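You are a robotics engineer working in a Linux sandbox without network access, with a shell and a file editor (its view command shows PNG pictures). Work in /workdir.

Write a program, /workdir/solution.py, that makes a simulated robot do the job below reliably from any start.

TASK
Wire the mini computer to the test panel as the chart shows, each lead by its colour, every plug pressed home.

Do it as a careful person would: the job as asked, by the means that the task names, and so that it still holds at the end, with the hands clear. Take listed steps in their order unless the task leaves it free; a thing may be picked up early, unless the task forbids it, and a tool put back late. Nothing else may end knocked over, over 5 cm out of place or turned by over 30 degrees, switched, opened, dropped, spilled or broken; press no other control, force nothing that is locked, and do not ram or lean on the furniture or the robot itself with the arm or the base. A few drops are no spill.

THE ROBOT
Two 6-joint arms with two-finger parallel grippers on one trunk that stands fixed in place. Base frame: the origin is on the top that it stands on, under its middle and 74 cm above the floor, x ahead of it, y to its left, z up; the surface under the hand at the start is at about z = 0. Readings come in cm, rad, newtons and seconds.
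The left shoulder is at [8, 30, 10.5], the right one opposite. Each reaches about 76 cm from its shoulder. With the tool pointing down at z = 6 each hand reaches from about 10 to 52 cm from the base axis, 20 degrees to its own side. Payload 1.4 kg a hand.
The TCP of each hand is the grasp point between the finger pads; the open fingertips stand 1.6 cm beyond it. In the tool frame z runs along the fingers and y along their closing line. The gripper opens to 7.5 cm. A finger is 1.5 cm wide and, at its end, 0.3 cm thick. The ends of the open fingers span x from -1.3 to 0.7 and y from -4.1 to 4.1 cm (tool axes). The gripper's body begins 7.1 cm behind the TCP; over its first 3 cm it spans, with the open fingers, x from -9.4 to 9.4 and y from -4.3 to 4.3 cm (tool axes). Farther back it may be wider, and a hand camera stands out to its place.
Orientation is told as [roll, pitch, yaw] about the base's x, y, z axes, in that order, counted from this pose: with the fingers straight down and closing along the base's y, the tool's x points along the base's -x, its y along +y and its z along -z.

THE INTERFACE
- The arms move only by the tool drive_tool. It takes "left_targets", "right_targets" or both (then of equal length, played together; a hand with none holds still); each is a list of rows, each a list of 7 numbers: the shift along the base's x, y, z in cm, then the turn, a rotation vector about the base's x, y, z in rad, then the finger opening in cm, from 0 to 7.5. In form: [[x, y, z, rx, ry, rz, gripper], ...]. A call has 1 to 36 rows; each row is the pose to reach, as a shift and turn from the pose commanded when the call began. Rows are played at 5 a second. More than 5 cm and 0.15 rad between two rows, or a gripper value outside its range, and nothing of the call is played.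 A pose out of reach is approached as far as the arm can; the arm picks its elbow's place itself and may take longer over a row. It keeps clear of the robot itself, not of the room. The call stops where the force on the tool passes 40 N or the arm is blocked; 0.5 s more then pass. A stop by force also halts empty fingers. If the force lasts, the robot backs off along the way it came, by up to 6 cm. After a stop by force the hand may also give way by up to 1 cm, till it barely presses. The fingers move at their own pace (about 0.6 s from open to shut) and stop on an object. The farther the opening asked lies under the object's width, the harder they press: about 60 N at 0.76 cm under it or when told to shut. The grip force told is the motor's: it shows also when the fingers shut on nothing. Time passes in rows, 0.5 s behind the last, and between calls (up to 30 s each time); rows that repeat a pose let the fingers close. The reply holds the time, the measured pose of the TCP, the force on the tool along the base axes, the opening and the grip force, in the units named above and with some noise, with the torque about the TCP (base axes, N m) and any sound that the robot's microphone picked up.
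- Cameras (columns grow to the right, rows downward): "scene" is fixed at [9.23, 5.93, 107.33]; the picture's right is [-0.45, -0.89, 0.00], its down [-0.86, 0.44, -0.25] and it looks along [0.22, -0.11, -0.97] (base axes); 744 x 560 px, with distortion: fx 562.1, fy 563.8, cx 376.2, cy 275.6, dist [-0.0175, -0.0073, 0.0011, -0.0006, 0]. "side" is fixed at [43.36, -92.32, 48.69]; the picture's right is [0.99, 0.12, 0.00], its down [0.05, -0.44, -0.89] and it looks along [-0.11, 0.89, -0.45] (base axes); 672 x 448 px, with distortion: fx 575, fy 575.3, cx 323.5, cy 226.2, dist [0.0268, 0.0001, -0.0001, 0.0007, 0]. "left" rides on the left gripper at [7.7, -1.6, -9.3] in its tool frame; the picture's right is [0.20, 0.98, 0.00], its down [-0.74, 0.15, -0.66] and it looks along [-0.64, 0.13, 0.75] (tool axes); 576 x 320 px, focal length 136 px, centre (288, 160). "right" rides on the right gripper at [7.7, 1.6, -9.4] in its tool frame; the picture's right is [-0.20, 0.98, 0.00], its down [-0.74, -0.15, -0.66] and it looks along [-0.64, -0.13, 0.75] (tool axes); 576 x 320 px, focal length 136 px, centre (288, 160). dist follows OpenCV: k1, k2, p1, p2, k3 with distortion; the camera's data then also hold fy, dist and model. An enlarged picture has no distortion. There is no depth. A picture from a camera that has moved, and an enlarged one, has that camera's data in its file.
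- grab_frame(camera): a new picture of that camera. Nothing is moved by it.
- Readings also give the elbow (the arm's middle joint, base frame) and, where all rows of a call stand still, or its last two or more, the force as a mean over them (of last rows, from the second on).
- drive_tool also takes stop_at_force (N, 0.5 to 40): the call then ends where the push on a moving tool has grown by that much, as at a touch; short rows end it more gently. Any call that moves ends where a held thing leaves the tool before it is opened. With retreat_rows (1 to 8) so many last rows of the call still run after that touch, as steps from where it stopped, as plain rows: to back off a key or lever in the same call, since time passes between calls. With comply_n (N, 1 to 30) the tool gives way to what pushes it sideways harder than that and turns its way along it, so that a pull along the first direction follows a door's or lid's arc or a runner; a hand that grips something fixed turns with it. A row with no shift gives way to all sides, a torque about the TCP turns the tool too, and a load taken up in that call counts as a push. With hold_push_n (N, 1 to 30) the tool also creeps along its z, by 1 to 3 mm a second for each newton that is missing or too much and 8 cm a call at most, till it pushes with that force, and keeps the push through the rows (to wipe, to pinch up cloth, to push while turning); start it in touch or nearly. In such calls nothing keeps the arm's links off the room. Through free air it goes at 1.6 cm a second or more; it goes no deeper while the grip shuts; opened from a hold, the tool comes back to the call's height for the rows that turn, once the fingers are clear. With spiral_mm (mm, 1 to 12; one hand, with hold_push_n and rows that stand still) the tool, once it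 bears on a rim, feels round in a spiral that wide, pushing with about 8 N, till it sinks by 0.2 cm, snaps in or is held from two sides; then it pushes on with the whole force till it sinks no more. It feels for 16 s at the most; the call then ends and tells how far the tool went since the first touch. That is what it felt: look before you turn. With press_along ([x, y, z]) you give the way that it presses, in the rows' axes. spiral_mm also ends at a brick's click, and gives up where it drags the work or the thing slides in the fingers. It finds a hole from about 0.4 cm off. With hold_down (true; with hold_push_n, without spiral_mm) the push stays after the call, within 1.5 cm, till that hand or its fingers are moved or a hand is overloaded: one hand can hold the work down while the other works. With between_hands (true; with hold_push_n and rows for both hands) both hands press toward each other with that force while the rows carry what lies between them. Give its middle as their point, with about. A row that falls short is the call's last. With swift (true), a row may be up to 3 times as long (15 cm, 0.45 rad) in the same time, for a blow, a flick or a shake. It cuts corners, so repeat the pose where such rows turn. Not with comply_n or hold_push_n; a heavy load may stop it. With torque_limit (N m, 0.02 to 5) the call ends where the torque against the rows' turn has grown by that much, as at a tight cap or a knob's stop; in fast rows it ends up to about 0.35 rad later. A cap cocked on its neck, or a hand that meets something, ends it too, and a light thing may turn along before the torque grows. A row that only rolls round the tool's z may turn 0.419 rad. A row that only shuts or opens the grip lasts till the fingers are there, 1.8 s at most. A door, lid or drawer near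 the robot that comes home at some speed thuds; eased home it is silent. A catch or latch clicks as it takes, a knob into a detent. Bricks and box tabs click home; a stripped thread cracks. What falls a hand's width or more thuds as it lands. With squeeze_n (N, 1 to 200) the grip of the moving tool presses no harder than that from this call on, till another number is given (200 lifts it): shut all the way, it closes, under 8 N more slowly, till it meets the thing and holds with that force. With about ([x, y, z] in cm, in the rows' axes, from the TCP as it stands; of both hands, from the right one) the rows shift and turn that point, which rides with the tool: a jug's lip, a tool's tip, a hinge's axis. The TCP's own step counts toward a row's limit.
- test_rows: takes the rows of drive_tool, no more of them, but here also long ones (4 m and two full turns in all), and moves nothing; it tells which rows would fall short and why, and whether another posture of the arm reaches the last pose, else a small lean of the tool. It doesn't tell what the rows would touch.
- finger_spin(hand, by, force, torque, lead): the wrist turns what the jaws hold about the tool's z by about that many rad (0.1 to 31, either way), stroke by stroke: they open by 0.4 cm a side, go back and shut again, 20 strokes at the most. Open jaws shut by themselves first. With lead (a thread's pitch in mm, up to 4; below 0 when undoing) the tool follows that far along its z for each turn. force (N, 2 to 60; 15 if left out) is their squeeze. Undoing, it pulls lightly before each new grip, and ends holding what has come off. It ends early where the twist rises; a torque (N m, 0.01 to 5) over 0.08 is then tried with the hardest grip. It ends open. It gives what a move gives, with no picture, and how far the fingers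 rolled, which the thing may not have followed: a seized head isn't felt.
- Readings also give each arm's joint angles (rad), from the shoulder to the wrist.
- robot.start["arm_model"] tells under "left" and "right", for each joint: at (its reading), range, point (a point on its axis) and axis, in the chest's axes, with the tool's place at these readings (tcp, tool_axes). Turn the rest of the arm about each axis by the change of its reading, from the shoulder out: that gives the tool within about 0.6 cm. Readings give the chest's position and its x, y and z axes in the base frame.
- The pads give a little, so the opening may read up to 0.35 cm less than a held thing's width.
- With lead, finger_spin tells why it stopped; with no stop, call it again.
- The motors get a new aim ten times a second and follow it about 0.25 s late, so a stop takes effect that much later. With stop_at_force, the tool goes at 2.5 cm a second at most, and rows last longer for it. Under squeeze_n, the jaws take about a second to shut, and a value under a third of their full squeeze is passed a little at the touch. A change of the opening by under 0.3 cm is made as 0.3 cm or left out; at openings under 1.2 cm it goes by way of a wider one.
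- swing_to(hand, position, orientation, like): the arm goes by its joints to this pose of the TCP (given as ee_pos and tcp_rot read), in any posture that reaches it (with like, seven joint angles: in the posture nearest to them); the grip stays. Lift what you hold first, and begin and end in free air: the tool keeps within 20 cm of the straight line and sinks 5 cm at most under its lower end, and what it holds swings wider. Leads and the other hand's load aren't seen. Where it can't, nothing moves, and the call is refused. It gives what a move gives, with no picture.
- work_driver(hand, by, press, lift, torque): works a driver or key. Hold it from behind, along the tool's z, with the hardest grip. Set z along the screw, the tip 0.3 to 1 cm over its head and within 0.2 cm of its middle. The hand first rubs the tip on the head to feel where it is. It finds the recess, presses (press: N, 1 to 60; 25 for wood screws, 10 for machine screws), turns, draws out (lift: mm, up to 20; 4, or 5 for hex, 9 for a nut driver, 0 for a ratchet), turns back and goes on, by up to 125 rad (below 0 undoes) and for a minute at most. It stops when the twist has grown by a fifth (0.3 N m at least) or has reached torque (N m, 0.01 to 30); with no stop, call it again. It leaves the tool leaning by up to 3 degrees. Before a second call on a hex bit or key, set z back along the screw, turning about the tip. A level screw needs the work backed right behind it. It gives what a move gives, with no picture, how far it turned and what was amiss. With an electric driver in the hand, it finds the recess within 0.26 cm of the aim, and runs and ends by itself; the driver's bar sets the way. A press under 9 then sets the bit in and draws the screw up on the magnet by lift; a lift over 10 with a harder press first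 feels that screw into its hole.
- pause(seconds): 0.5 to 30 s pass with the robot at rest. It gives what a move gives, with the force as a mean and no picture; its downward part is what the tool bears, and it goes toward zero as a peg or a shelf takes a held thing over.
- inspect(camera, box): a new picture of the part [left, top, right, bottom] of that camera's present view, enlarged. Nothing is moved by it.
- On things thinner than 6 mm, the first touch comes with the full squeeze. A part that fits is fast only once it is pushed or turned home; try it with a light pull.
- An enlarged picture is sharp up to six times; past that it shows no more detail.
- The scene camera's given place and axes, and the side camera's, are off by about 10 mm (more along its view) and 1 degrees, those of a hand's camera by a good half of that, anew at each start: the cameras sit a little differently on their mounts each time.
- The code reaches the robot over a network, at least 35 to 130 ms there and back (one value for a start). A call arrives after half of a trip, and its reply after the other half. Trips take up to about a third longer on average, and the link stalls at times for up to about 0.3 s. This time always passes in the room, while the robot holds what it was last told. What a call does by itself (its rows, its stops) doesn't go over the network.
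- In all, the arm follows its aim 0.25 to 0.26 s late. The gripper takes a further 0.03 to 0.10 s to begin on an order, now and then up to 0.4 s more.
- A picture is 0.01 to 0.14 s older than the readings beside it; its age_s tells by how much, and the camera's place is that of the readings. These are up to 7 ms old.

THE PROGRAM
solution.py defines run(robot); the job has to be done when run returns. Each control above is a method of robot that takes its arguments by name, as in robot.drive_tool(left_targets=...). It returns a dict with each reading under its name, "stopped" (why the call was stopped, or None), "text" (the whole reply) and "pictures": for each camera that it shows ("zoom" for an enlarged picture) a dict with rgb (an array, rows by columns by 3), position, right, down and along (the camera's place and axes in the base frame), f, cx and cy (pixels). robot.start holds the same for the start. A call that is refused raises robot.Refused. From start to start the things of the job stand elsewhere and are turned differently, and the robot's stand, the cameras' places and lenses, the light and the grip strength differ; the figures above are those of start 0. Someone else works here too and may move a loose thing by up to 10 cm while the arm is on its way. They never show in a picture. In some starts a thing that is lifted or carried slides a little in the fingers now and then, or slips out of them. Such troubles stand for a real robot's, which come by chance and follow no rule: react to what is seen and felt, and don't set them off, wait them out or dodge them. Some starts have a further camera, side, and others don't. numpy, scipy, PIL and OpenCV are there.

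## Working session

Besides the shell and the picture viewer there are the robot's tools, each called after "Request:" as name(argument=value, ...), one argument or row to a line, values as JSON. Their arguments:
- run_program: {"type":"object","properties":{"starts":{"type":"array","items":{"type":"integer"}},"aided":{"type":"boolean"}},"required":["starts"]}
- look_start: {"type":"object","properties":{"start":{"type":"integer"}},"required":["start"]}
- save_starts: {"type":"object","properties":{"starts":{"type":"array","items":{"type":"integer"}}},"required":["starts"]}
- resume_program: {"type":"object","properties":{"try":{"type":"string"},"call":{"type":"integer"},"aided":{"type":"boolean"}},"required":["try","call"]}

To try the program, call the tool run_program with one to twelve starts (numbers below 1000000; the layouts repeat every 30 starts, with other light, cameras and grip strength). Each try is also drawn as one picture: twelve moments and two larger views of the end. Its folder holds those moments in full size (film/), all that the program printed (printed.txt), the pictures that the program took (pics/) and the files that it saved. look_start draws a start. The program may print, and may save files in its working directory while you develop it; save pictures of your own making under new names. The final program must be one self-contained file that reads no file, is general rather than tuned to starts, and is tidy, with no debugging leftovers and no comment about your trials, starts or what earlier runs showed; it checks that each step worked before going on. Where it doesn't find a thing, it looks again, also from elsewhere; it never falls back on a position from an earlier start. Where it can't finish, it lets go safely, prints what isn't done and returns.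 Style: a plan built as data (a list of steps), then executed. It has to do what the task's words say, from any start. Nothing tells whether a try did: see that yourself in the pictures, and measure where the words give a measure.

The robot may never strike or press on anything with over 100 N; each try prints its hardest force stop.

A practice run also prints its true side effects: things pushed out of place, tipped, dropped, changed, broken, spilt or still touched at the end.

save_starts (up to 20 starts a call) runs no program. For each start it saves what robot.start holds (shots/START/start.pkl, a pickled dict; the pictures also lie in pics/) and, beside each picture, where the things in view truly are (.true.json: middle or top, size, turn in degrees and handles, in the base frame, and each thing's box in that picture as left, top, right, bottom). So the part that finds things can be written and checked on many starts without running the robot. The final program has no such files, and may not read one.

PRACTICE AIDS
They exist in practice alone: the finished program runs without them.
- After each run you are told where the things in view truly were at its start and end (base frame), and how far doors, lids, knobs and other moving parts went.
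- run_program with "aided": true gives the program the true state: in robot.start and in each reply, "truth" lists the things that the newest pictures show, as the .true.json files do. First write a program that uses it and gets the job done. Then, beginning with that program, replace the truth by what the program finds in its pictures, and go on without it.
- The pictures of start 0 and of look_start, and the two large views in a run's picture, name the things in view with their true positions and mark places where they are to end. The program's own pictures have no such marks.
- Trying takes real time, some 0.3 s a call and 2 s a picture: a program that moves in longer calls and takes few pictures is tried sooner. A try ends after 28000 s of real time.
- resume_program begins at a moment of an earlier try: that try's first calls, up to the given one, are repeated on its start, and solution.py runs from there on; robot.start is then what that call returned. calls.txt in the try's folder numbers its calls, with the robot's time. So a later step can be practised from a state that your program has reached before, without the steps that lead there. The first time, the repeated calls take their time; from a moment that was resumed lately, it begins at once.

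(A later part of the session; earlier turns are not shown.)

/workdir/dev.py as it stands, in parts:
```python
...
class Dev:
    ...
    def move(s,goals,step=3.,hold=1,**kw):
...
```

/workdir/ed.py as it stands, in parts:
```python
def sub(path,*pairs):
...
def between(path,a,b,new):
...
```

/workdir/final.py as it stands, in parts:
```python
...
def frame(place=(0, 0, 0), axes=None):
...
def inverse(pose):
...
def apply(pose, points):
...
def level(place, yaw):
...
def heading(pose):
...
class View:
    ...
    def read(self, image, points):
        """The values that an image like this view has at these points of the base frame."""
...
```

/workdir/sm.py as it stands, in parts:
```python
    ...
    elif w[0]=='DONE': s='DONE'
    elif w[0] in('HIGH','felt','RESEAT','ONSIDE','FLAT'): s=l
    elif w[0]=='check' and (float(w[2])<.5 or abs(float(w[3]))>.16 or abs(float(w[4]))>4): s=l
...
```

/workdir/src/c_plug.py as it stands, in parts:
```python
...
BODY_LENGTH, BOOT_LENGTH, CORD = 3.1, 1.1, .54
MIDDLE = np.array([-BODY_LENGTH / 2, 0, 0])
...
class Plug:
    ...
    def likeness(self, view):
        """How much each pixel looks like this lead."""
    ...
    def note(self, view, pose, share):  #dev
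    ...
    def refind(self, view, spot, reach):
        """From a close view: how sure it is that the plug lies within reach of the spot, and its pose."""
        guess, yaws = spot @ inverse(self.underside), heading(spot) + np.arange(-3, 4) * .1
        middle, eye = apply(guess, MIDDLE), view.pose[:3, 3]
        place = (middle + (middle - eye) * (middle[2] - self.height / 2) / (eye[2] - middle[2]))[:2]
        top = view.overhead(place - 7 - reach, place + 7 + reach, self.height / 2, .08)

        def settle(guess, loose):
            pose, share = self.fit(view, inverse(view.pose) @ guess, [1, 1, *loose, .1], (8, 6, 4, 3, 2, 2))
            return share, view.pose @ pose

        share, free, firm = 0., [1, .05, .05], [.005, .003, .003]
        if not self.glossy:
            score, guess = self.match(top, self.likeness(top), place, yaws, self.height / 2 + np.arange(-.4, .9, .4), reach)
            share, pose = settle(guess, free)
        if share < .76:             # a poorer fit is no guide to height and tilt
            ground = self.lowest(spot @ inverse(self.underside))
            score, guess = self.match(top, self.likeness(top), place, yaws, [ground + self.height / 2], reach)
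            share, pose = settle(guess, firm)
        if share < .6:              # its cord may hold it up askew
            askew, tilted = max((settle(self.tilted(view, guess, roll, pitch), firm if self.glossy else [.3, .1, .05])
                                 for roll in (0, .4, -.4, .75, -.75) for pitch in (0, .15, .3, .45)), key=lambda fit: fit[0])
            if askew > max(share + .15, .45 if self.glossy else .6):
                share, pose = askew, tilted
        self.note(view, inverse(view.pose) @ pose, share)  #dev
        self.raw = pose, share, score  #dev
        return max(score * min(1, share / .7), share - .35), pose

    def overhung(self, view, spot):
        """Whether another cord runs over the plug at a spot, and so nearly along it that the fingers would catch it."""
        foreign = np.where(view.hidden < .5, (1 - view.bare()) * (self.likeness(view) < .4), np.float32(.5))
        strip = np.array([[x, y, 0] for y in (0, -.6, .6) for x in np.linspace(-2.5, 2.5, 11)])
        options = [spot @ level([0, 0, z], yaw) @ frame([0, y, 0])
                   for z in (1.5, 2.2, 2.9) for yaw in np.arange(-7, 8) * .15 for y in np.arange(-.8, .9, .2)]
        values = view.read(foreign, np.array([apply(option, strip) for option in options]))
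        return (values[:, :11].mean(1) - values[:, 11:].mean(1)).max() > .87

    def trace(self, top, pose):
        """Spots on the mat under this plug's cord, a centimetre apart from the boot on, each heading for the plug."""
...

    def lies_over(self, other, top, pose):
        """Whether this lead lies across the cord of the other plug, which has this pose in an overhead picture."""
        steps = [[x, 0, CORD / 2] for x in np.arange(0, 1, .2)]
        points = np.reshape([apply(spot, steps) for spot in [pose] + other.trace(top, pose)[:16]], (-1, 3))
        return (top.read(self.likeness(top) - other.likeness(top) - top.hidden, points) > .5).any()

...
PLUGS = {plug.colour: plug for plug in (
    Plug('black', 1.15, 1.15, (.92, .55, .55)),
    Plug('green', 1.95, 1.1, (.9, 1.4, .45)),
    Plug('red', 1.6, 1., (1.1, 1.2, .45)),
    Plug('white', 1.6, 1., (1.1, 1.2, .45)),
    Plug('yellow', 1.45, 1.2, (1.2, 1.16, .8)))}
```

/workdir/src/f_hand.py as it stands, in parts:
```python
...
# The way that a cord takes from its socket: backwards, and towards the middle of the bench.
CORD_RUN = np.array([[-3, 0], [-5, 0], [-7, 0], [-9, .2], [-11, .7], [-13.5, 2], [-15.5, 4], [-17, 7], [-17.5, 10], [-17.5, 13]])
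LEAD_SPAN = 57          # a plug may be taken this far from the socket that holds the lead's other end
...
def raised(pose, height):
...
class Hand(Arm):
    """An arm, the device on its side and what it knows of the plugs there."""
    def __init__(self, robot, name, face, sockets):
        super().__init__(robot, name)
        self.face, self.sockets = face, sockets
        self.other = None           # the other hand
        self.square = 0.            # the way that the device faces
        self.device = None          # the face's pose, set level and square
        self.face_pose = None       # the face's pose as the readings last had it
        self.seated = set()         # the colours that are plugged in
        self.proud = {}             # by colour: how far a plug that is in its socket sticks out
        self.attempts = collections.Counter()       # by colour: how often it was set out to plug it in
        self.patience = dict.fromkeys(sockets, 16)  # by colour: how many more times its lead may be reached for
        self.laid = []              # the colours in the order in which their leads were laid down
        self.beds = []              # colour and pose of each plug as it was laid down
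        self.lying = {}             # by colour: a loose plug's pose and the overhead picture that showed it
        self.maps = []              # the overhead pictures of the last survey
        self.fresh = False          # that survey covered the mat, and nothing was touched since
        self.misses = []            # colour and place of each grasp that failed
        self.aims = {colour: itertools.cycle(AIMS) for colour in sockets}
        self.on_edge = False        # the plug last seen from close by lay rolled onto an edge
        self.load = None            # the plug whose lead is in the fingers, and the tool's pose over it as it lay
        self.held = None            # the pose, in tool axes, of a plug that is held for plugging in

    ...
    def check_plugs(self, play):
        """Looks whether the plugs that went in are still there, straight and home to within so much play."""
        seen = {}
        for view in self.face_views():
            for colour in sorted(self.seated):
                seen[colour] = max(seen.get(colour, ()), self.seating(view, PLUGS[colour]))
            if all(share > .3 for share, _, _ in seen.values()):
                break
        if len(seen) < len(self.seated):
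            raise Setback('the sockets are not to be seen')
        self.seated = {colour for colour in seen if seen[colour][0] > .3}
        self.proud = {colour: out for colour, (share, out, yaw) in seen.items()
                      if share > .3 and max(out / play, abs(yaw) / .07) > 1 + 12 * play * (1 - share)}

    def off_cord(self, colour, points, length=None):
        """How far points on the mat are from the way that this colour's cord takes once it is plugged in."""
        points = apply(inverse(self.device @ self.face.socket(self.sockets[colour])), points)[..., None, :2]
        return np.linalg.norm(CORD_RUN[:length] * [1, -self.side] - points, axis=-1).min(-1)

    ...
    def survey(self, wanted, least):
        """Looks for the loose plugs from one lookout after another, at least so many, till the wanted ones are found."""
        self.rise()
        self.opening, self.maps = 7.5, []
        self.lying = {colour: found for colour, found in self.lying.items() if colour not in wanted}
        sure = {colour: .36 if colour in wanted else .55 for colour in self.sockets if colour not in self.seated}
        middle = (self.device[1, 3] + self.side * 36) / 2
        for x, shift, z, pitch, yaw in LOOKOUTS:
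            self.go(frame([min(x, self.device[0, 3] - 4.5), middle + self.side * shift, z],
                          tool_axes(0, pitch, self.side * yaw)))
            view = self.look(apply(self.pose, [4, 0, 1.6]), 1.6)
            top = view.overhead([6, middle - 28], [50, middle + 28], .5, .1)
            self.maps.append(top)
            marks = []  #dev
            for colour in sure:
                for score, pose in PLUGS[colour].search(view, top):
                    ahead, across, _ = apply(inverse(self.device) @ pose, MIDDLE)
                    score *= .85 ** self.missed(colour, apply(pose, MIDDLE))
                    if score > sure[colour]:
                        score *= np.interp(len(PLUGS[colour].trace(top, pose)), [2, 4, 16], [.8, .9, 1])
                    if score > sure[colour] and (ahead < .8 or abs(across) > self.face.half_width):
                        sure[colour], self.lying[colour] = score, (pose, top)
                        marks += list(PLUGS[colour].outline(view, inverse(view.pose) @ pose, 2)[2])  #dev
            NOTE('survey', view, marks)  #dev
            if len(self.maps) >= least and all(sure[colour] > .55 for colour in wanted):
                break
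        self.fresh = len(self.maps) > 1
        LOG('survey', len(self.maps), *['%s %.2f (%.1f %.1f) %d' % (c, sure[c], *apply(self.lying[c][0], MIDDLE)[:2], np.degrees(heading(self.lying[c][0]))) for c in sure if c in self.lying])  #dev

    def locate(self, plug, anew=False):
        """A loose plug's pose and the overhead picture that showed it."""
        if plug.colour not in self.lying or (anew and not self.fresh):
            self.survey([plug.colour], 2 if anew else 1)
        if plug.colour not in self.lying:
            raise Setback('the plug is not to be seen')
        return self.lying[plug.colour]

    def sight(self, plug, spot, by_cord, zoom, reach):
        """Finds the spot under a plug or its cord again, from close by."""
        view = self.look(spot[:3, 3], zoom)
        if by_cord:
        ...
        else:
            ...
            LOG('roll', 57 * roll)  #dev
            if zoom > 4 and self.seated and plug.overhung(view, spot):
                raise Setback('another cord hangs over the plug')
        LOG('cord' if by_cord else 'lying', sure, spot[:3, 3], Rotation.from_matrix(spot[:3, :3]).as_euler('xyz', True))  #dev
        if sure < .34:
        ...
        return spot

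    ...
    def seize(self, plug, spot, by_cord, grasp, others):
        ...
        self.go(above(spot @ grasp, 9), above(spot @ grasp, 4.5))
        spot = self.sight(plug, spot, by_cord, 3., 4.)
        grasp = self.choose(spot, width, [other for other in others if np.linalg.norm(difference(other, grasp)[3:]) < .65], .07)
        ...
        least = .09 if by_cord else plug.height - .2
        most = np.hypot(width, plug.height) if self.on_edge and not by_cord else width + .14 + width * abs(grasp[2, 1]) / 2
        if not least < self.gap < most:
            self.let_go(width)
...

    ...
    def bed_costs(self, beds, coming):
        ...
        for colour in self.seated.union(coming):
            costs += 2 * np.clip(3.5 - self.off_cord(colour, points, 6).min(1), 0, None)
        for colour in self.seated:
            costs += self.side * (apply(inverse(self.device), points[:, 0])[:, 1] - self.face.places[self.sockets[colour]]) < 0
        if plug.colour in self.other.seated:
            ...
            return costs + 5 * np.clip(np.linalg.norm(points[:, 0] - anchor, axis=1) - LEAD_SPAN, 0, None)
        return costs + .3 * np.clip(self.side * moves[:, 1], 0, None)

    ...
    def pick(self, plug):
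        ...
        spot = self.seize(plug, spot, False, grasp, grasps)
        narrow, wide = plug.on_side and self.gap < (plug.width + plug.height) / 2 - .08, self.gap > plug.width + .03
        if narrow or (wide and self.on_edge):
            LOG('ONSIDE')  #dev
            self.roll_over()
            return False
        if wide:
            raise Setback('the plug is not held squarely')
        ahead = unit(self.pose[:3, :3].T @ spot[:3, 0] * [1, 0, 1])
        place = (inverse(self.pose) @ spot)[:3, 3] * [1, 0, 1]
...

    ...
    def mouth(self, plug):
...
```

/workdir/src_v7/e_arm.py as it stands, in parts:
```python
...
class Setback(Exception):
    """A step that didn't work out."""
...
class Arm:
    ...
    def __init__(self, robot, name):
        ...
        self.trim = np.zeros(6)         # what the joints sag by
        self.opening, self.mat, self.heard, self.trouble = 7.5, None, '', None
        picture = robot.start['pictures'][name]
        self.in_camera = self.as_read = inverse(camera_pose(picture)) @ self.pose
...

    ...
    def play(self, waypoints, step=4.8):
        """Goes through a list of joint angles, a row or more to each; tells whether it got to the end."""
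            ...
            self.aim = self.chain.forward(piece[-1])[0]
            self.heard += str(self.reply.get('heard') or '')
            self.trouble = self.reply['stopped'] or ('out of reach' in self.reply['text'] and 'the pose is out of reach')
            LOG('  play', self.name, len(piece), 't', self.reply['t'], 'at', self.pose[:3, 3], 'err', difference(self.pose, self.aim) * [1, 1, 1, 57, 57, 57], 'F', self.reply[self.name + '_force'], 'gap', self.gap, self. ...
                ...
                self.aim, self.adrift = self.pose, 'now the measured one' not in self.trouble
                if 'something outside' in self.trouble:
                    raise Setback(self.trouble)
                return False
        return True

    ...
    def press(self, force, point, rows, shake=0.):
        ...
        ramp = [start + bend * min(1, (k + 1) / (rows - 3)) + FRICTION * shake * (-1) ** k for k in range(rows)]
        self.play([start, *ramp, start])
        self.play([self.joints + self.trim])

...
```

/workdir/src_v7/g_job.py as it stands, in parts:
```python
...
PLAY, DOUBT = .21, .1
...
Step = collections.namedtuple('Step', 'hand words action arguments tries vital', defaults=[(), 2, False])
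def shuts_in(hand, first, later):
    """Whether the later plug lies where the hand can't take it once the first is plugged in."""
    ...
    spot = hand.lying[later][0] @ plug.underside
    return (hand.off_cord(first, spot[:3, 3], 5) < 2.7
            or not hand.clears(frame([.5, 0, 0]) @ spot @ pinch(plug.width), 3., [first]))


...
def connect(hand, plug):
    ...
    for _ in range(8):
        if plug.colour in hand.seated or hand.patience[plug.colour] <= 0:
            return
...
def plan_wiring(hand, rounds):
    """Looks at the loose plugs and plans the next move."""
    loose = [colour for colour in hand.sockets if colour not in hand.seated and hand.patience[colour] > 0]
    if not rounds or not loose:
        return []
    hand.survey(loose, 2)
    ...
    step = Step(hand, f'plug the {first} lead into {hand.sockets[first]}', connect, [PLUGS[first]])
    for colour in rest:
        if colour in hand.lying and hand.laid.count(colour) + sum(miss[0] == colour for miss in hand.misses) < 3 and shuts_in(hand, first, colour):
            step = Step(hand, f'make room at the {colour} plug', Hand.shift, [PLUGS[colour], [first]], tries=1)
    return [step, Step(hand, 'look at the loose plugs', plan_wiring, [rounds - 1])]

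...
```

```bash
cd /workdir; rm -rf src_v8; cp -r src src_v8; cat > /tmp/e.py <<'E'
from ed import *
sub('c_plug.py',
('''        """Whether another cord runs over the plug at a spot, and so nearly along it that the fingers would catch it."""''',
 '''        """How clearly another cord runs over the plug at a spot, and so nearly along it that the fingers would catch it."""'''),
('.mean(1)).max() > .87','.mean(1)).max()'),
('''        self.note(view, inverse(view.pose) @ pose, share)  #dev
        self.raw''','''        if share < .4 and self.glossy:
            share, pose = settle(guess, free)
        self.note(view, inverse(view.pose) @ pose, share)  #dev
        self.raw'''),
('''    def lies_over(self''','''    def cord_ends(self, top):
        """Poses that this plug would have at the ends of the longer stretches of its cord in an overhead picture."""
        cell, bare = top.pose[2, 3] / top.focal, top.bare()
        own = self.likeness(top) * (top.hidden < .5)
        ridges = cv2.GaussianBlur(own, (0, 0), .2 / cell) * (cv2.GaussianBlur(bare, (0, 0), .9 / cell) > .55)
        for _ in range(5):
            _, strength, _, pixel = cv2.minMaxLoc(ridges)
            if strength < .3:
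                return
            cv2.circle(ridges, pixel, int(5 / cell), 0, -1)
            place = top.pose[:2, 3] + (pixel - top.centre) * [cell, -cell]
            for yaw in np.arange(8) * np.pi / 4:
                spots = self.trace(top, level([*place, 0], yaw) @ frame([BODY_LENGTH + BOOT_LENGTH, 0, 0]))
                free = [spot for spot in spots if top.read(bare - top.hidden, apply(spot, [[0, -.8, 0], [0, .8, 0]])).min() > .5]
                if len(free) > max(5, len(spots) / 3):
                    yield free[-1] @ level([-BODY_LENGTH - BOOT_LENGTH, 0, self.height / 2], np.pi)

    def lies_over(self'''))
sub('e_arm.py',
('''        self.opening, self.mat, self.heard, self.trouble = 7.5, None, '', None
''','''        self.popped = False             # a plug was heard to come out, and it isn't known yet which
        self.opening, self.mat, self.heard, self.trouble = 7.5, None, '', None
'''),
('''            self.heard += str(self.reply.get('heard') or '')
''','''            sounds = str(self.reply.get('heard') or '')
            self.heard += sounds
'''),
('''                if 'something outside' in self.trouble:
                    raise Setback(self.trouble)
                return False
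''','''            if 'pop' in sounds:
                self.popped = True
                raise Setback('a plug came out of its socket')
            if self.trouble:
                if 'something outside' in self.trouble:
                    raise Setback(self.trouble)
                return False
'''),
('''        self.play([start, *ramp, start])
''','''        with contextlib.suppress(Setback):
            self.play([start, *ramp, start])
'''))
sub('f_hand.py',
('''        self.on_edge = False ''','''        self.floors = [0.]          # the heights at which the readings had the mat, by the plugs seen from close by
        self.on_edge = False '''),
('''        self.seated = {colour for colour in seen''','''        self.popped = False
        self.seated = {colour for colour in seen'''),
('''    def off_cord(self, colour, points, length=None):''','''    def off_cord(self, colour, points):'''),
('CORD_RUN[:length]','CORD_RUN'),
(''', [-17.5, 10], [-17.5, 13]])''',''', [-17.5, 10]])'''),
('''        self.fresh = len(self.maps) > 1
''','''        for colour in wanted:
            if sure[colour] < .42:
                self.follow_cord(PLUGS[colour])
        self.fresh = len(self.maps) > 1
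'''),
('''    def locate(self''','''    def follow_cord(self, plug):
        """Takes a plug that is hidden to lie where its cord leads, so that it gets pulled into the open by that."""
        ends = [(pose, top) for top in self.maps for pose in plug.cord_ends(top) if pose[:2, 0] @ [.5, self.side] > 0]
        if ends:
            pose, _ = self.lying[plug.colour] = max(ends, key=lambda end: end[0][:2, 3] @ [.5, self.side])
            self.misses += [(plug.colour, apply(pose, MIDDLE))] * 3
            LOG('FOLLOW', plug.colour, pose[:2, 3], np.degrees(heading(pose)))  #dev

    def locate(self'''),
('''            if zoom > 4 and self.seated and plug.overhung(view, spot):
                raise Setback('another cord hangs over the plug')
''','''            if zoom > 4 and sure > .75 and not plug.glossy:
                self.floors.append(spot[2, 3])
            if zoom > 4 and self.seated:
                near = min(self.off_cord(colour, spot[:3, 3]) for colour in self.seated)
                if plug.overhung(view, spot) > np.interp(near, [3, 6], [.68, .9]):
                    raise Setback('another cord hangs over the plug')
'''),
('''        spot = self.sight(plug, spot, by_cord, 3., 4.)''','''        spot = self.sight(plug, raised(spot, np.median(self.floors)), by_cord, 3., 4.)'''),
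('''        most = np.hypot(width, plug.height) if self.on_edge and not by_cord else width + .14 + width * abs(grasp[2, 1]) / 2
''','''        most = width + (.14 if by_cord else .45 if self.on_edge else -.01) + width * abs(grasp[2, 1]) / 2
'''),
('''        narrow, wide = plug.on_side and self.gap < (plug.width + plug.height) / 2 - .08, self.gap > plug.width + .03
        if narrow or (wide and self.on_edge):
''','''        if self.gap > plug.width or (plug.on_side and self.gap < (plug.width + plug.height) / 2 - .08):
'''),
('''        if wide:
            raise Setback('the plug is not held squarely')
''',''),
('''            costs += 2 * np.clip(3.5 - self.off_cord(colour, points, 6).min(1), 0, None)
        for colour in self.seated:
''','''            costs += 2 * np.clip(3.5 - self.off_cord(colour, points).min(1), 0, None)
'''),
('''        return costs + .3 * np.clip(self.side * moves[:, 1], 0, None)''',
 '''        return costs + .3 * np.clip(self.side * (points[:, 0, 1] - self.mouth(plug)[1, 3]) - 8, 0, None)'''))
sub('g_job.py',
('hand.off_cord(first, spot[:3, 3], 5)','hand.off_cord(first, spot[:3, 3])'),
('''        if plug.colour in hand.seated or hand.patience''','''        if hand.popped or plug.colour in hand.seated or hand.patience'''),
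('''    """Looks at the loose plugs and plans the next move."""
''','''    """Looks at the loose plugs and plans the next move."""
    if hand.popped:
        hand.check_plugs(PLAY)
'''),
('''    for colour in rest:
        if colour in hand.lying and hand.laid.count(colour) + sum(miss[0] == colour for miss in hand.misses) < 3 and shuts_in(hand, first, colour):
            step = Step(hand, f'make room at the {colour} plug', Hand.shift, [PLUGS[colour], [first]], tries=1)
''','''    for i, colour in enumerate(rest):
        moves = hand.laid.count(colour) + sum(miss[0] == colour for miss in hand.misses)
        if colour in hand.lying and moves < 3 and shuts_in(hand, first, colour):
            step = Step(hand, f'make room at the {colour} plug', Hand.shift, [PLUGS[colour], [first, *rest[:i]]], tries=1)
'''))
E
PYTHONPATH=. python3 /tmp/e.py; python3 build.py; grep -n "note 41[0-7] " runs/046_start92/out.txt | head -3; sed -i "s/in('HIGH'/in('FOLLOW','HIGH'/" sm.py; python3 t29.py 046_start92 $(grep "note 410 " runs/046_start92/out.txt | awk '{print $NF}') 8 black -1 -32
```

```text
1656:  note 410 survey keep 331
1658:  note 411 survey keep 332
1660:  note 412 survey keep 333
331 6 0.32 29.76758605708748
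332 12 0.29 62.50493408057658
333 3 0.32 32.03566863656773
334 8 0.35 118.82586903348758
335 8 0.28 58.9474110106613
336 7 0.27 57.50516189034557
337 3 0.35 37.41739174060763
338 4 0.38 115.79203411814285
```

View /workdir/v/a.png

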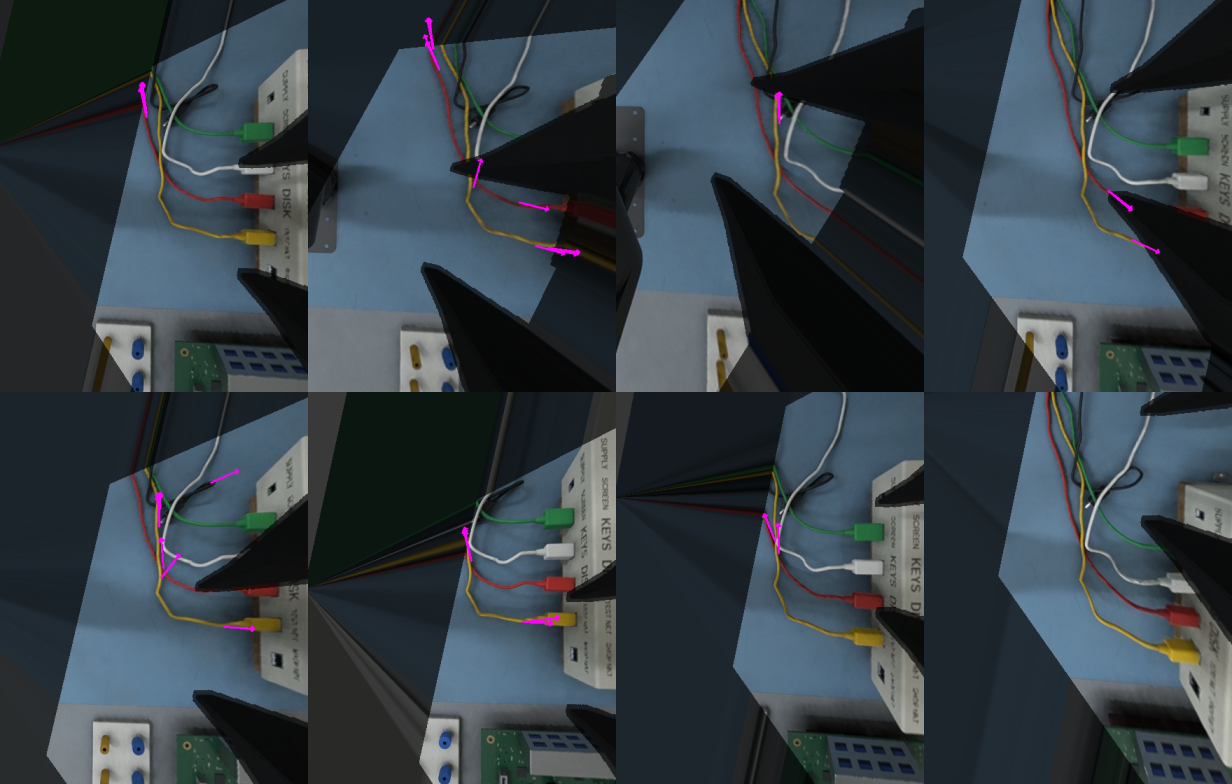

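```bash
cd /workdir; cat > /tmp/e.py <<'E'
from ed import *
between('c_plug.py','    def cord_ends(self','    def lies_over(self','')
between('f_hand.py','    def follow_cord(self','    def locate(self','')
sub('f_hand.py',('''        for colour in wanted:
            if sure[colour] < .42:
                self.follow_cord(PLUGS[colour])
''',''))
E
PYTHONPATH=. python3 /tmp/e.py; python3 build.py; python3 -c "import core"; sed -n '/def bed_costs/,/def choose_bed/p' src/f_hand.py
```

```text
    def bed_costs(self, beds, coming):
        """For each of these poses of the held plug: how crowded it is, how much it tangles the leads and how far it is."""
        plug, hold = self.load
        points = np.array([apply(bed, np.arange(-4.5, .6, 1.)[:, None] * [1, 0, 0]) for bed in beds])
        room = np.min([top.read(plug.room(top), points) for top in self.maps], (0, 2))
        moves = np.array([difference(bed @ hold, self.pose) for bed in beds])
        costs = (.08 * np.linalg.norm(moves[:, :2], axis=1) + .15 * np.abs(moves[:, 5]) * np.linalg.norm(hold[:2, 3])
                 + 3 * np.clip(2.2 - room, 0, None) - np.minimum(room, 3.5))
        share = np.linspace(0, 1, 15)[:, None]
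        behind = [-4, 0, 0] - share * [24, 0, 0]
        courses = (np.array([apply(bed, behind) for bed in beds]) * (1 - share)
                   + apply(self.pose @ inverse(hold), behind) * share)
        for pose, _ in self.lying.values():
            costs += 1.5 * np.clip(2.5 - np.linalg.norm((courses - apply(pose, MIDDLE))[..., :2], axis=2).min(1), 0, None)
        for earlier in [bed for colour, bed in self.beds if colour == plug.colour]:
            costs += 2.5 * np.exp([-np.sum((difference(bed, earlier) / [6, 6, 6, 1, 1, .6]) ** 2) for bed in beds])
        for colour in self.seated.union(coming):
            costs += 2 * np.clip(3.5 - self.off_cord(colour, points).min(1), 0, None)
            costs += self.side * (apply(inverse(self.device), points[:, 0])[:, 1] - self.face.places[self.sockets[colour]]) < 0
        if plug.colour in self.other.seated:
            anchor = (self.other.device @ self.other.face.socket(self.other.sockets[plug.colour]))[:3, 3]
            return costs + 5 * np.clip(np.linalg.norm(points[:, 0] - anchor, axis=1) - LEAD_SPAN, 0, None)
        return costs + .3 * np.clip(self.side * (points[:, 0, 1] - self.mouth(plug)[1, 3]) - 8, 0, None)

    def choose_bed(self, coming, grasps):
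```

Request:
run_program(
  starts=[92,102,104,122,107,108],
)

```text
start 92: the program ran to its end; ended at 786 s after 455 calls; force stops 1, the hardest at 40 N; side effects: none; picture: runs/047_start92/film.png
truly, at the start (base frame, cm): black test lead middle [23.0, 2.0, 0.3]; black lead plug middle [20.8, 34.2, 0.6], turned 4.0 degrees; black lead plug middle [25.3, -30.3, 0.6], turned -176.0 degrees; green test lead middle [35.0, -6.4, 0.3]; green lead plug middle [35.4, 25.1, 0.6], turned 12.0 degrees; green lead plug middle [31.6, -38.0, 0.6], turned 175.0 degrees; red test lead middle [16.3, -9.9, 0.2]; red lead plug middle [15.8, 22.6, 0.5], turned 1.0 degrees; red lead plug middle [16.9, -42.3, 0.5], turned -179.0 degrees; white test lead middle [32.1, -11.8, 0.4]; white lead plug middle [30.2, 20.6, 0.5], turned 5.0 degrees; white lead plug middle [35.5, -44.0, 0.5], turned -174.0 degrees; yellow test lead middle [34.8, 1.5, 0.3]; yellow lead plug middle [31.7, 33.6, 0.6], turned 3.0 degrees; yellow lead plug middle [35.4, -30.7, 0.6], turned 178.0 degrees; wiring chart middle [61.3, -12.8, 17.9], turned -91.0 degrees
truly, at the end (base frame, cm): black test lead middle [26.8, 2.4, 1.6]; black lead plug middle [38.9, -20.0, 4.6], turned -90.0 degrees; green test lead middle [27.6, -1.0, 1.7]; green lead plug middle [38.9, 19.0, 4.5], turned -90.0 degrees; green lead plug middle [38.9, -24.0, 4.6], turned -90.0 degrees; red test lead middle [27.1, -8.9, 2.0]; red lead plug middle [39.0, 15.0, 4.5], turned -90.0 degrees; red lead plug middle [39.0, -32.0, 4.6], turned -91.0 degrees; white test lead middle [27.4, -10.9, 1.6]; white lead plug middle [39.0, 11.0, 4.6], turned -90.0 degrees; white lead plug middle [39.0, -28.0,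 4.6], turned -90.0 degrees; yellow test lead middle [28.6, -12.2, 1.4]; yellow lead plug middle [39.1, 7.0, 4.6], turned -90.0 degrees; yellow lead plug middle [39.0, -36.0, 4.6], turned -90.0 degrees; thumb nut middle [25.2, -52.3, 1.6], turned 180.0 degrees; spacer middle [20.8, -52.3, 1.7], turned -90.0 degrees
The left hand was to plug the red lead into USB A, but: the plug sits askew in the fingers
All ten plugs are home.

start 102: the program ran to its end; ended at 743 s after 441 calls; force stops 1, the hardest at 40 N; side effects: none; picture: runs/047_start102/film.png
truly, at the start (base frame, cm): black test lead middle [36.5, 6.2, 0.3]; black lead plug middle [42.9, 37.8, 0.6], turned -12.0 degrees; black lead plug middle [30.7, -25.3, 0.6], turned -180.0 degrees; green test lead middle [34.3, 2.1, 0.4]; green lead plug middle [32.9, 34.3, 0.6], turned 2.0 degrees; green lead plug middle [36.2, -29.8, 0.6], turned 171.0 degrees; red test lead middle [14.3, -12.9, 0.2]; red lead plug middle [12.4, 19.5, 0.5], turned 3.0 degrees; red lead plug middle [16.1, -45.3, 0.5], turned -177.0 degrees; white test lead middle [32.3, -10.1, 0.2]; white lead plug middle [29.7, 22.2, 0.5], turned 6.0 degrees; white lead plug middle [35.6, -42.3, 0.5], turned -173.0 degrees; yellow test lead middle [25.3, -2.6, 0.3]; yellow lead plug middle [28.3, 29.7, 0.6], turned -5.0 degrees; yellow lead plug middle [22.2, -35.0, 0.6], turned 175.0 degrees; wiring chart middle [61.2, -12.6, 17.9], turned -90.0 degrees
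truly, at the end (base frame, cm): black test lead middle [26.6, 2.4, 1.6]; black lead plug middle [38.9, 23.0, 4.6], turned -89.0 degrees; black lead plug middle [38.9, -20.0, 4.5], turned -90.0 degrees; green test lead middle [26.9, -2.1, 1.5]; green lead plug middle [38.9, 19.0, 4.5], turned -90.0 degrees; green lead plug middle [38.9, -24.0, 4.5], turned -90.0 degrees; red test lead middle [27.2, -8.9, 2.1]; red lead plug middle [39.0, 14.9, 4.6], turned -89.0 degrees; red lead plug middle [39.0, -32.0, 4.6], turned -90.0 degrees; white test lead middle [25.3, -7.7, 1.6]; white lead plug middle [39.0, 11.0, 4.6], turned -90.0 degrees; white lead plug middle [39.0, -28.0, 4.6], turned -90.0 degrees; yellow test lead middle [26.0, -14.1, 1.6]; yellow lead plug middle [39.0, 7.0, 4.5], turned -90.0 degrees; yellow lead plug middle [39.0, -36.0, 4.6], turned -91.0 degrees; thumb nut middle [25.2, -52.3, 1.6], turned 180.0 degrees
All ten plugs are home.

start 104: the program ran to its end; ended at 885 s after 546 calls; force stops 1, the hardest at 40 N; side effects: none; picture: runs/047_start104/film.png
truly, at the start (base frame, cm): black test lead middle [22.8, -7.4, 0.3]; black lead plug middle [26.2, 24.8, 0.6], turned -7.0 degrees; black lead plug middle [18.9, -39.5, 0.6], turned 174.0 degrees; green test lead middle [35.7, 3.3, 0.3]; green lead plug middle [36.4, 34.7, 0.6], turned -16.0 degrees; green lead plug middle [35.8, -28.6, 0.6], turned -179.0 degrees; red test lead middle [11.9, -14.1, 0.2]; red lead plug middle [11.5, 18.4, 0.5], turned 1.0 degrees; red lead plug middle [12.4, -46.5, 0.5], turned -179.0 degrees; white test lead middle [34.0, -9.6, 0.3]; white lead plug middle [38.2, 22.5, 0.5], turned -2.0 degrees; white lead plug middle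 [29.0, -41.7, 0.5], turned 172.0 degrees; yellow test lead middle [23.5, -7.8, 0.3]; yellow lead plug middle [22.9, 22.1, 0.6], turned -26.0 degrees; yellow lead plug middle [24.3, -38.5, 0.6], turned 173.0 degrees; spacer middle [20.8, -52.3, 1.7], turned -90.0 degrees
truly, at the end (base frame, cm): black test lead middle [26.3, 0.0, 1.7]; black lead plug middle [38.9, 23.0, 4.5], turned -90.0 degrees; black lead plug middle [38.9, -20.0, 4.5], turned -90.0 degrees; green test lead middle [26.5, -2.6, 1.5]; green lead plug middle [38.9, 19.0, 4.5], turned -90.0 degrees; green lead plug middle [38.9, -24.0, 4.6], turned -90.0 degrees; red test lead middle [27.0, -9.0, 2.1]; red lead plug middle [39.0, 15.0, 4.5], turned -90.0 degrees; red lead plug middle [39.0, -32.0, 4.6], turned -90.0 degrees; white test lead middle [26.0, -6.8, 1.5]; white lead plug middle [39.0, 11.1, 4.6], turned -91.0 degrees; white lead plug middle [39.0, -28.0, 4.6], turned -90.0 degrees; yellow test lead middle [26.6, -13.3, 1.9]; yellow lead plug middle [39.1, 7.0, 4.6], turned -90.0 degrees; yellow lead plug middle [39.1, -36.0, 4.6], turned -90.0 degrees; thumb nut middle [25.2, -52.3, 1.6], turned 180.0 degrees
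The left hand was to plug the white lead into USB B, but: the fingers did not close on the lead alone
All ten plugs are home.

start 122: the program ran to its end; ended at 707 s after 421 calls; force stops 1, the hardest at 40 N; side effects: none; picture: runs/047_start122/film.png
truly, at the start (base frame, cm): black test lead middle [23.0, 2.0, 0.3]; black lead plug middle [20.8, 34.2, 0.6], turned 4.0 degrees; black lead plug middle [25.3, -30.3, 0.6], turned -176.0 degrees; green test lead middle [35.0, -6.4, 0.3]; green lead plug middle [35.4, 25.1, 0.6], turned 12.0 degrees; green lead plug middle [31.6, -38.0, 0.6], turned 175.0 degrees; red test lead middle [16.3, -9.9, 0.2]; red lead plug middle [15.8, 22.6, 0.5], turned 1.0 degrees; red lead plug middle [16.9, -42.3, 0.5], turned -179.0 degrees; white test lead middle [32.1, -11.8, 0.4]; white lead plug middle [30.2, 20.6, 0.5], turned 5.0 degrees; white lead plug middle [35.5, -44.0, 0.5], turned -174.0 degrees; yellow test lead middle [34.8, 1.5, 0.3]; yellow lead plug middle [31.7, 33.6, 0.6], turned 3.0 degrees; yellow lead plug middle [35.4, -30.7, 0.6], turned 178.0 degrees; wiring chart middle [61.3, -12.8, 17.9], turned -91.0 degrees
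truly, at the end (base frame, cm): black test lead middle [26.7, 2.0, 1.7]; black lead plug middle [38.9, 23.0, 4.5], turned -90.0 degrees; black lead plug middle [38.9, -20.0, 4.5], turned -90.0 degrees; green test lead middle [27.4, -3.2, 1.6]; green lead plug middle [38.9, 19.0, 4.5], turned -90.0 degrees; green lead plug middle [38.9, -24.0, 4.5], turned -90.0 degrees; red test lead middle [27.1, -9.5, 2.1]; red lead plug middle [39.0, 15.0, 4.5], turned -90.0 degrees; red lead plug middle [39.0, -32.0, 4.6], turned -91.0 degrees; white test lead middle [26.9, -11.1, 1.6]; white lead plug middle [39.0, 11.0, 4.6], turned -90.0 degrees; white lead plug middle [39.0, -28.0, 4.6], turned -90.0 degrees; yellow test lead middle [28.5, -12.2, 1.4]; yellow lead plug middle [39.1, 7.0, 4.6], turned -90.0 degrees; yellow lead plug middle [39.1, -36.0, 4.6], turned -90.0 degrees; thumb nut middle [25.2, -52.3, 1.6], turned 180.0 degrees
All ten plugs are home.

start 107: the program ran to its end; ended at 763 s after 448 calls; force stops 0; side effects: none; picture: runs/047_start107/film.png
truly, at the start (base frame, cm): black test lead middle [35.3, 5.7, 0.3]; black lead plug middle [31.7, 37.5, 0.6], turned 7.0 degrees; black lead plug middle [38.6, -26.3, 0.6], turned -174.0 degrees; green test lead middle [29.5, -4.3, 0.3]; green lead plug middle [29.0, 28.0, 0.6], turned 10.0 degrees; green lead plug middle [27.2, -36.5, 0.6], turned 175.0 degrees; red test lead middle [22.1, 5.4, 0.3]; red lead plug middle [27.4, 37.2, 0.5], turned -9.0 degrees; red lead plug middle [16.2, -26.1, 0.5], turned 178.0 degrees; white test lead middle [33.6, -11.9, 0.3]; white lead plug middle [36.6, 20.2, 0.5], turned -4.0 degrees; white lead plug middle [31.2, -44.3, 0.5],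 turned 176.0 degrees; yellow test lead middle [18.6, -7.3, 0.3]; yellow lead plug middle [15.3, 24.7, 0.6], turned 5.0 degrees; yellow lead plug middle [20.9, -39.4, 0.6], turned 171.0 degrees; thumb nut middle [25.2, -52.3, 1.6], turned 180.0 degrees
truly, at the end (base frame, cm): black test lead middle [27.1, 0.7, 1.6]; black lead plug middle [38.9, 23.0, 4.5], turned -90.0 degrees; black lead plug middle [38.9, -20.0, 4.6], turned -90.0 degrees; green test lead middle [26.9, -2.2, 1.4]; green lead plug middle [38.9, 19.0, 4.5], turned -90.0 degrees; green lead plug middle [38.9, -24.0, 4.5], turned -90.0 degrees; red test lead middle [27.0, -8.7, 2.2]; red lead plug middle [39.0, 14.9, 4.6], turned -88.0 degrees; red lead plug middle [39.0, -32.0, 4.6], turned -91.0 degrees; white test lead middle [26.7, -10.0, 1.6]; white lead plug middle [39.0, 11.0, 4.6], turned -90.0 degrees; white lead plug middle [39.0, -28.0, 4.6], turned -89.0 degrees; yellow test lead middle [25.9, -14.9, 1.8]; yellow lead plug middle [39.1, 7.0, 4.6], turned -90.0 degrees; yellow lead plug middle [39.0, -36.0, 4.6], turned -91.0 degrees; thumb nut middle [25.2, -52.3, 1.6], turned 180.0 degrees
The left hand was to plug the yellow lead into LAN, but: the plug does not go in
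All ten plugs are home.

start 108: the program ran to its end; ended at 858 s after 519 calls; force stops 2, the hardest at 40 N; side effects: none; picture: runs/047_start108/film.png
truly, at the start (base frame, cm): black test lead middle [25.9, 8.8, 0.3]; black lead plug middle [25.4, 41.1, 0.6], turned 1.0 degrees; black lead plug middle [26.6, -23.6, 0.6], turned -179.0 degrees; green test lead middle [39.4, 7.3, 0.3]; green lead plug middle [40.3, 39.7, 0.6], turned -2.0 degrees; green lead plug middle [38.6, -25.0, 0.6], turned 178.0 degrees; red test lead middle [14.5, -1.9, 0.2]; red lead plug middle [13.1, 30.5, 0.5], turned 2.0 degrees; red lead plug middle [15.9, -34.3, 0.5], turned -178.0 degrees; white test lead middle [30.1, -5.8, 0.2]; white lead plug middle [29.5, 26.6, 0.5], turned 1.0 degrees; white lead plug middle [30.9, -38.3, 0.5], turned -179.0 degrees; yellow test lead middle [22.3, -1.6, 0.3]; yellow lead plug middle [22.6, 30.9, 0.6], turned -1.0 degrees; yellow lead plug middle [22.0, -34.1, 0.6], turned 179.0 degrees; new mainboard middle [39.5, -56.5, 4.2], turned -90.0 degrees
truly, at the end (base frame, cm): black test lead middle [26.6, 7.1, 1.6]; black lead plug middle [38.9, 28.0, 4.5], turned -90.0 degrees; black lead plug middle [38.9, -15.0, 4.5], turned -90.0 degrees; green test lead middle [26.9, 2.8, 1.7]; green lead plug middle [38.9, 24.0, 4.6], turned -90.0 degrees; green lead plug middle [38.9, -19.0, 4.5], turned -90.0 degrees; red test lead middle [27.2, -3.5, 2.2]; red lead plug middle [39.0, 20.0, 4.5], turned -90.0 degrees; red lead plug middle [39.0, -27.0, 4.6], turned -91.0 degrees; white test lead middle [26.4, -3.9, 1.6]; white lead plug middle [39.0, 16.0, 4.5], turned -90.0 degrees; white lead plug middle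 [39.0, -23.1, 4.6], turned -89.0 degrees; yellow test lead middle [26.1, -8.9, 1.8]; yellow lead plug middle [39.0, 12.0, 4.6], turned -90.0 degrees; yellow lead plug middle [39.0, -31.0, 4.6], turned -90.0 degrees; thumb nut middle [25.2, -47.3, 1.6], turned 180.0 degrees
The left hand was to make room at the green plug, but: the lead is not where it was
All ten plugs are home.
```

```bash
cd /workdir; ls; wc -l src/*; python3 sm.py 047_start107 | head -80
```

```text
__pycache__
an1.py
build.py
core.py
dbundle.py
dev.py
devlog.py
dmodel.py
ed.py
face_left.pkl
face_right.pkl
final.py
fing.pkl
fmodel.py
lay.py
ld.py
lg.sh
lk.py
lying.pkl
mont.py
nt.sh
pics
pmodel.py
pmodel2.py
reach.py
runs
seg.sh
shots
sm.py
sm.sh
solution.py
src
src_v1
src_v2
src_v3
src_v4
src_v4b
src_v5
src_v6
src_v7
src_v8
start0
stub.py
t1.py
t10.py
t11.py
t12.py
t13.py
t14.py
t15.py
t16.py
t17.py
t18.py
t19.py
t2.py
t20.py
t21.py
t22.py
t23.py
t24.py
t25.py
t26.py
t28.py
t29.py
t3.py
t30.py
t4.py
t5.py
t6.py
t7.py
t8.py
t9.py
v
vis.py
xp.py
xp_roll.py
   98 src/a_geometry.py
  184 src/b_view.py
  238 src/c_plug.py
  190 src/d_face.py
  195 src/e_arm.py
  592 src/f_hand.py
  128 src/g_job.py
 1625 total
S2 
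33 R black: 0.59(39.2 -26.2)-81 | SHIFT i5 r0.0 n4 | grip -0.34 n6 | bed(25 -28)-77 c-0.6 | S1 0.62(25.0 -27.6)-75 | grip -0.06 n9 | DONE | S2 
110 R white: 0.86(32.3 -44.2)-90 | grip -0.12 n18 | DONE | S2 
156 R green: 0.79(27.8 -36.4)-90 | grip -0.04 n25 | DONE | S2 
200 R red: 0.84(16.3 -26.3)-90 | SHIFT i1 r4.8 n31 | grip -0.34 n33 | bed(27 -34)-92 c-2.4 | S1 0.87(27.1 -33.7)-90 | grip -0.09 n36 | DONE | S2 
269 R yellow: 0.79(21.6 -39.2)-96 | grip -0.12 n43 | DONE | S2 0.75(15.9 18.7)89 
321 L white: 0.85(36.1 19.9)66 | grip -0.12 n57 | DONE | S2 
371 L red: 0.84(26.1 24.3)81 | grip -0.12 n64 | DONE | S2 
417 L black: 0.66(32.7 35.0)89 | grip -0.06 n71 | DONE | S2 
467 L yellow: 0.74(16.0 18.7)89 | SHIFT i0 r2.1 n77 | HIGH 0.312 | grip -0.12 n80 | bed(21 19)49 c-1.2 | S2 0.76(22.1 20.2)75 | grip -0.12 n84 | felt -0.362 | !! the plug does not go in n99 | bed(21 17)34 c2.7 
629 L yellow: 0.76(22.1 20.2)75 | S2 0.75(22.0 19.2)51 | grip -0.12 n103 | DONE | S2 
677 L green: 0.83(29.7 30.3)96 | grip -0.04 n110 | DONE 
721 L yellow(reseat): | RESEAT yellow True
```

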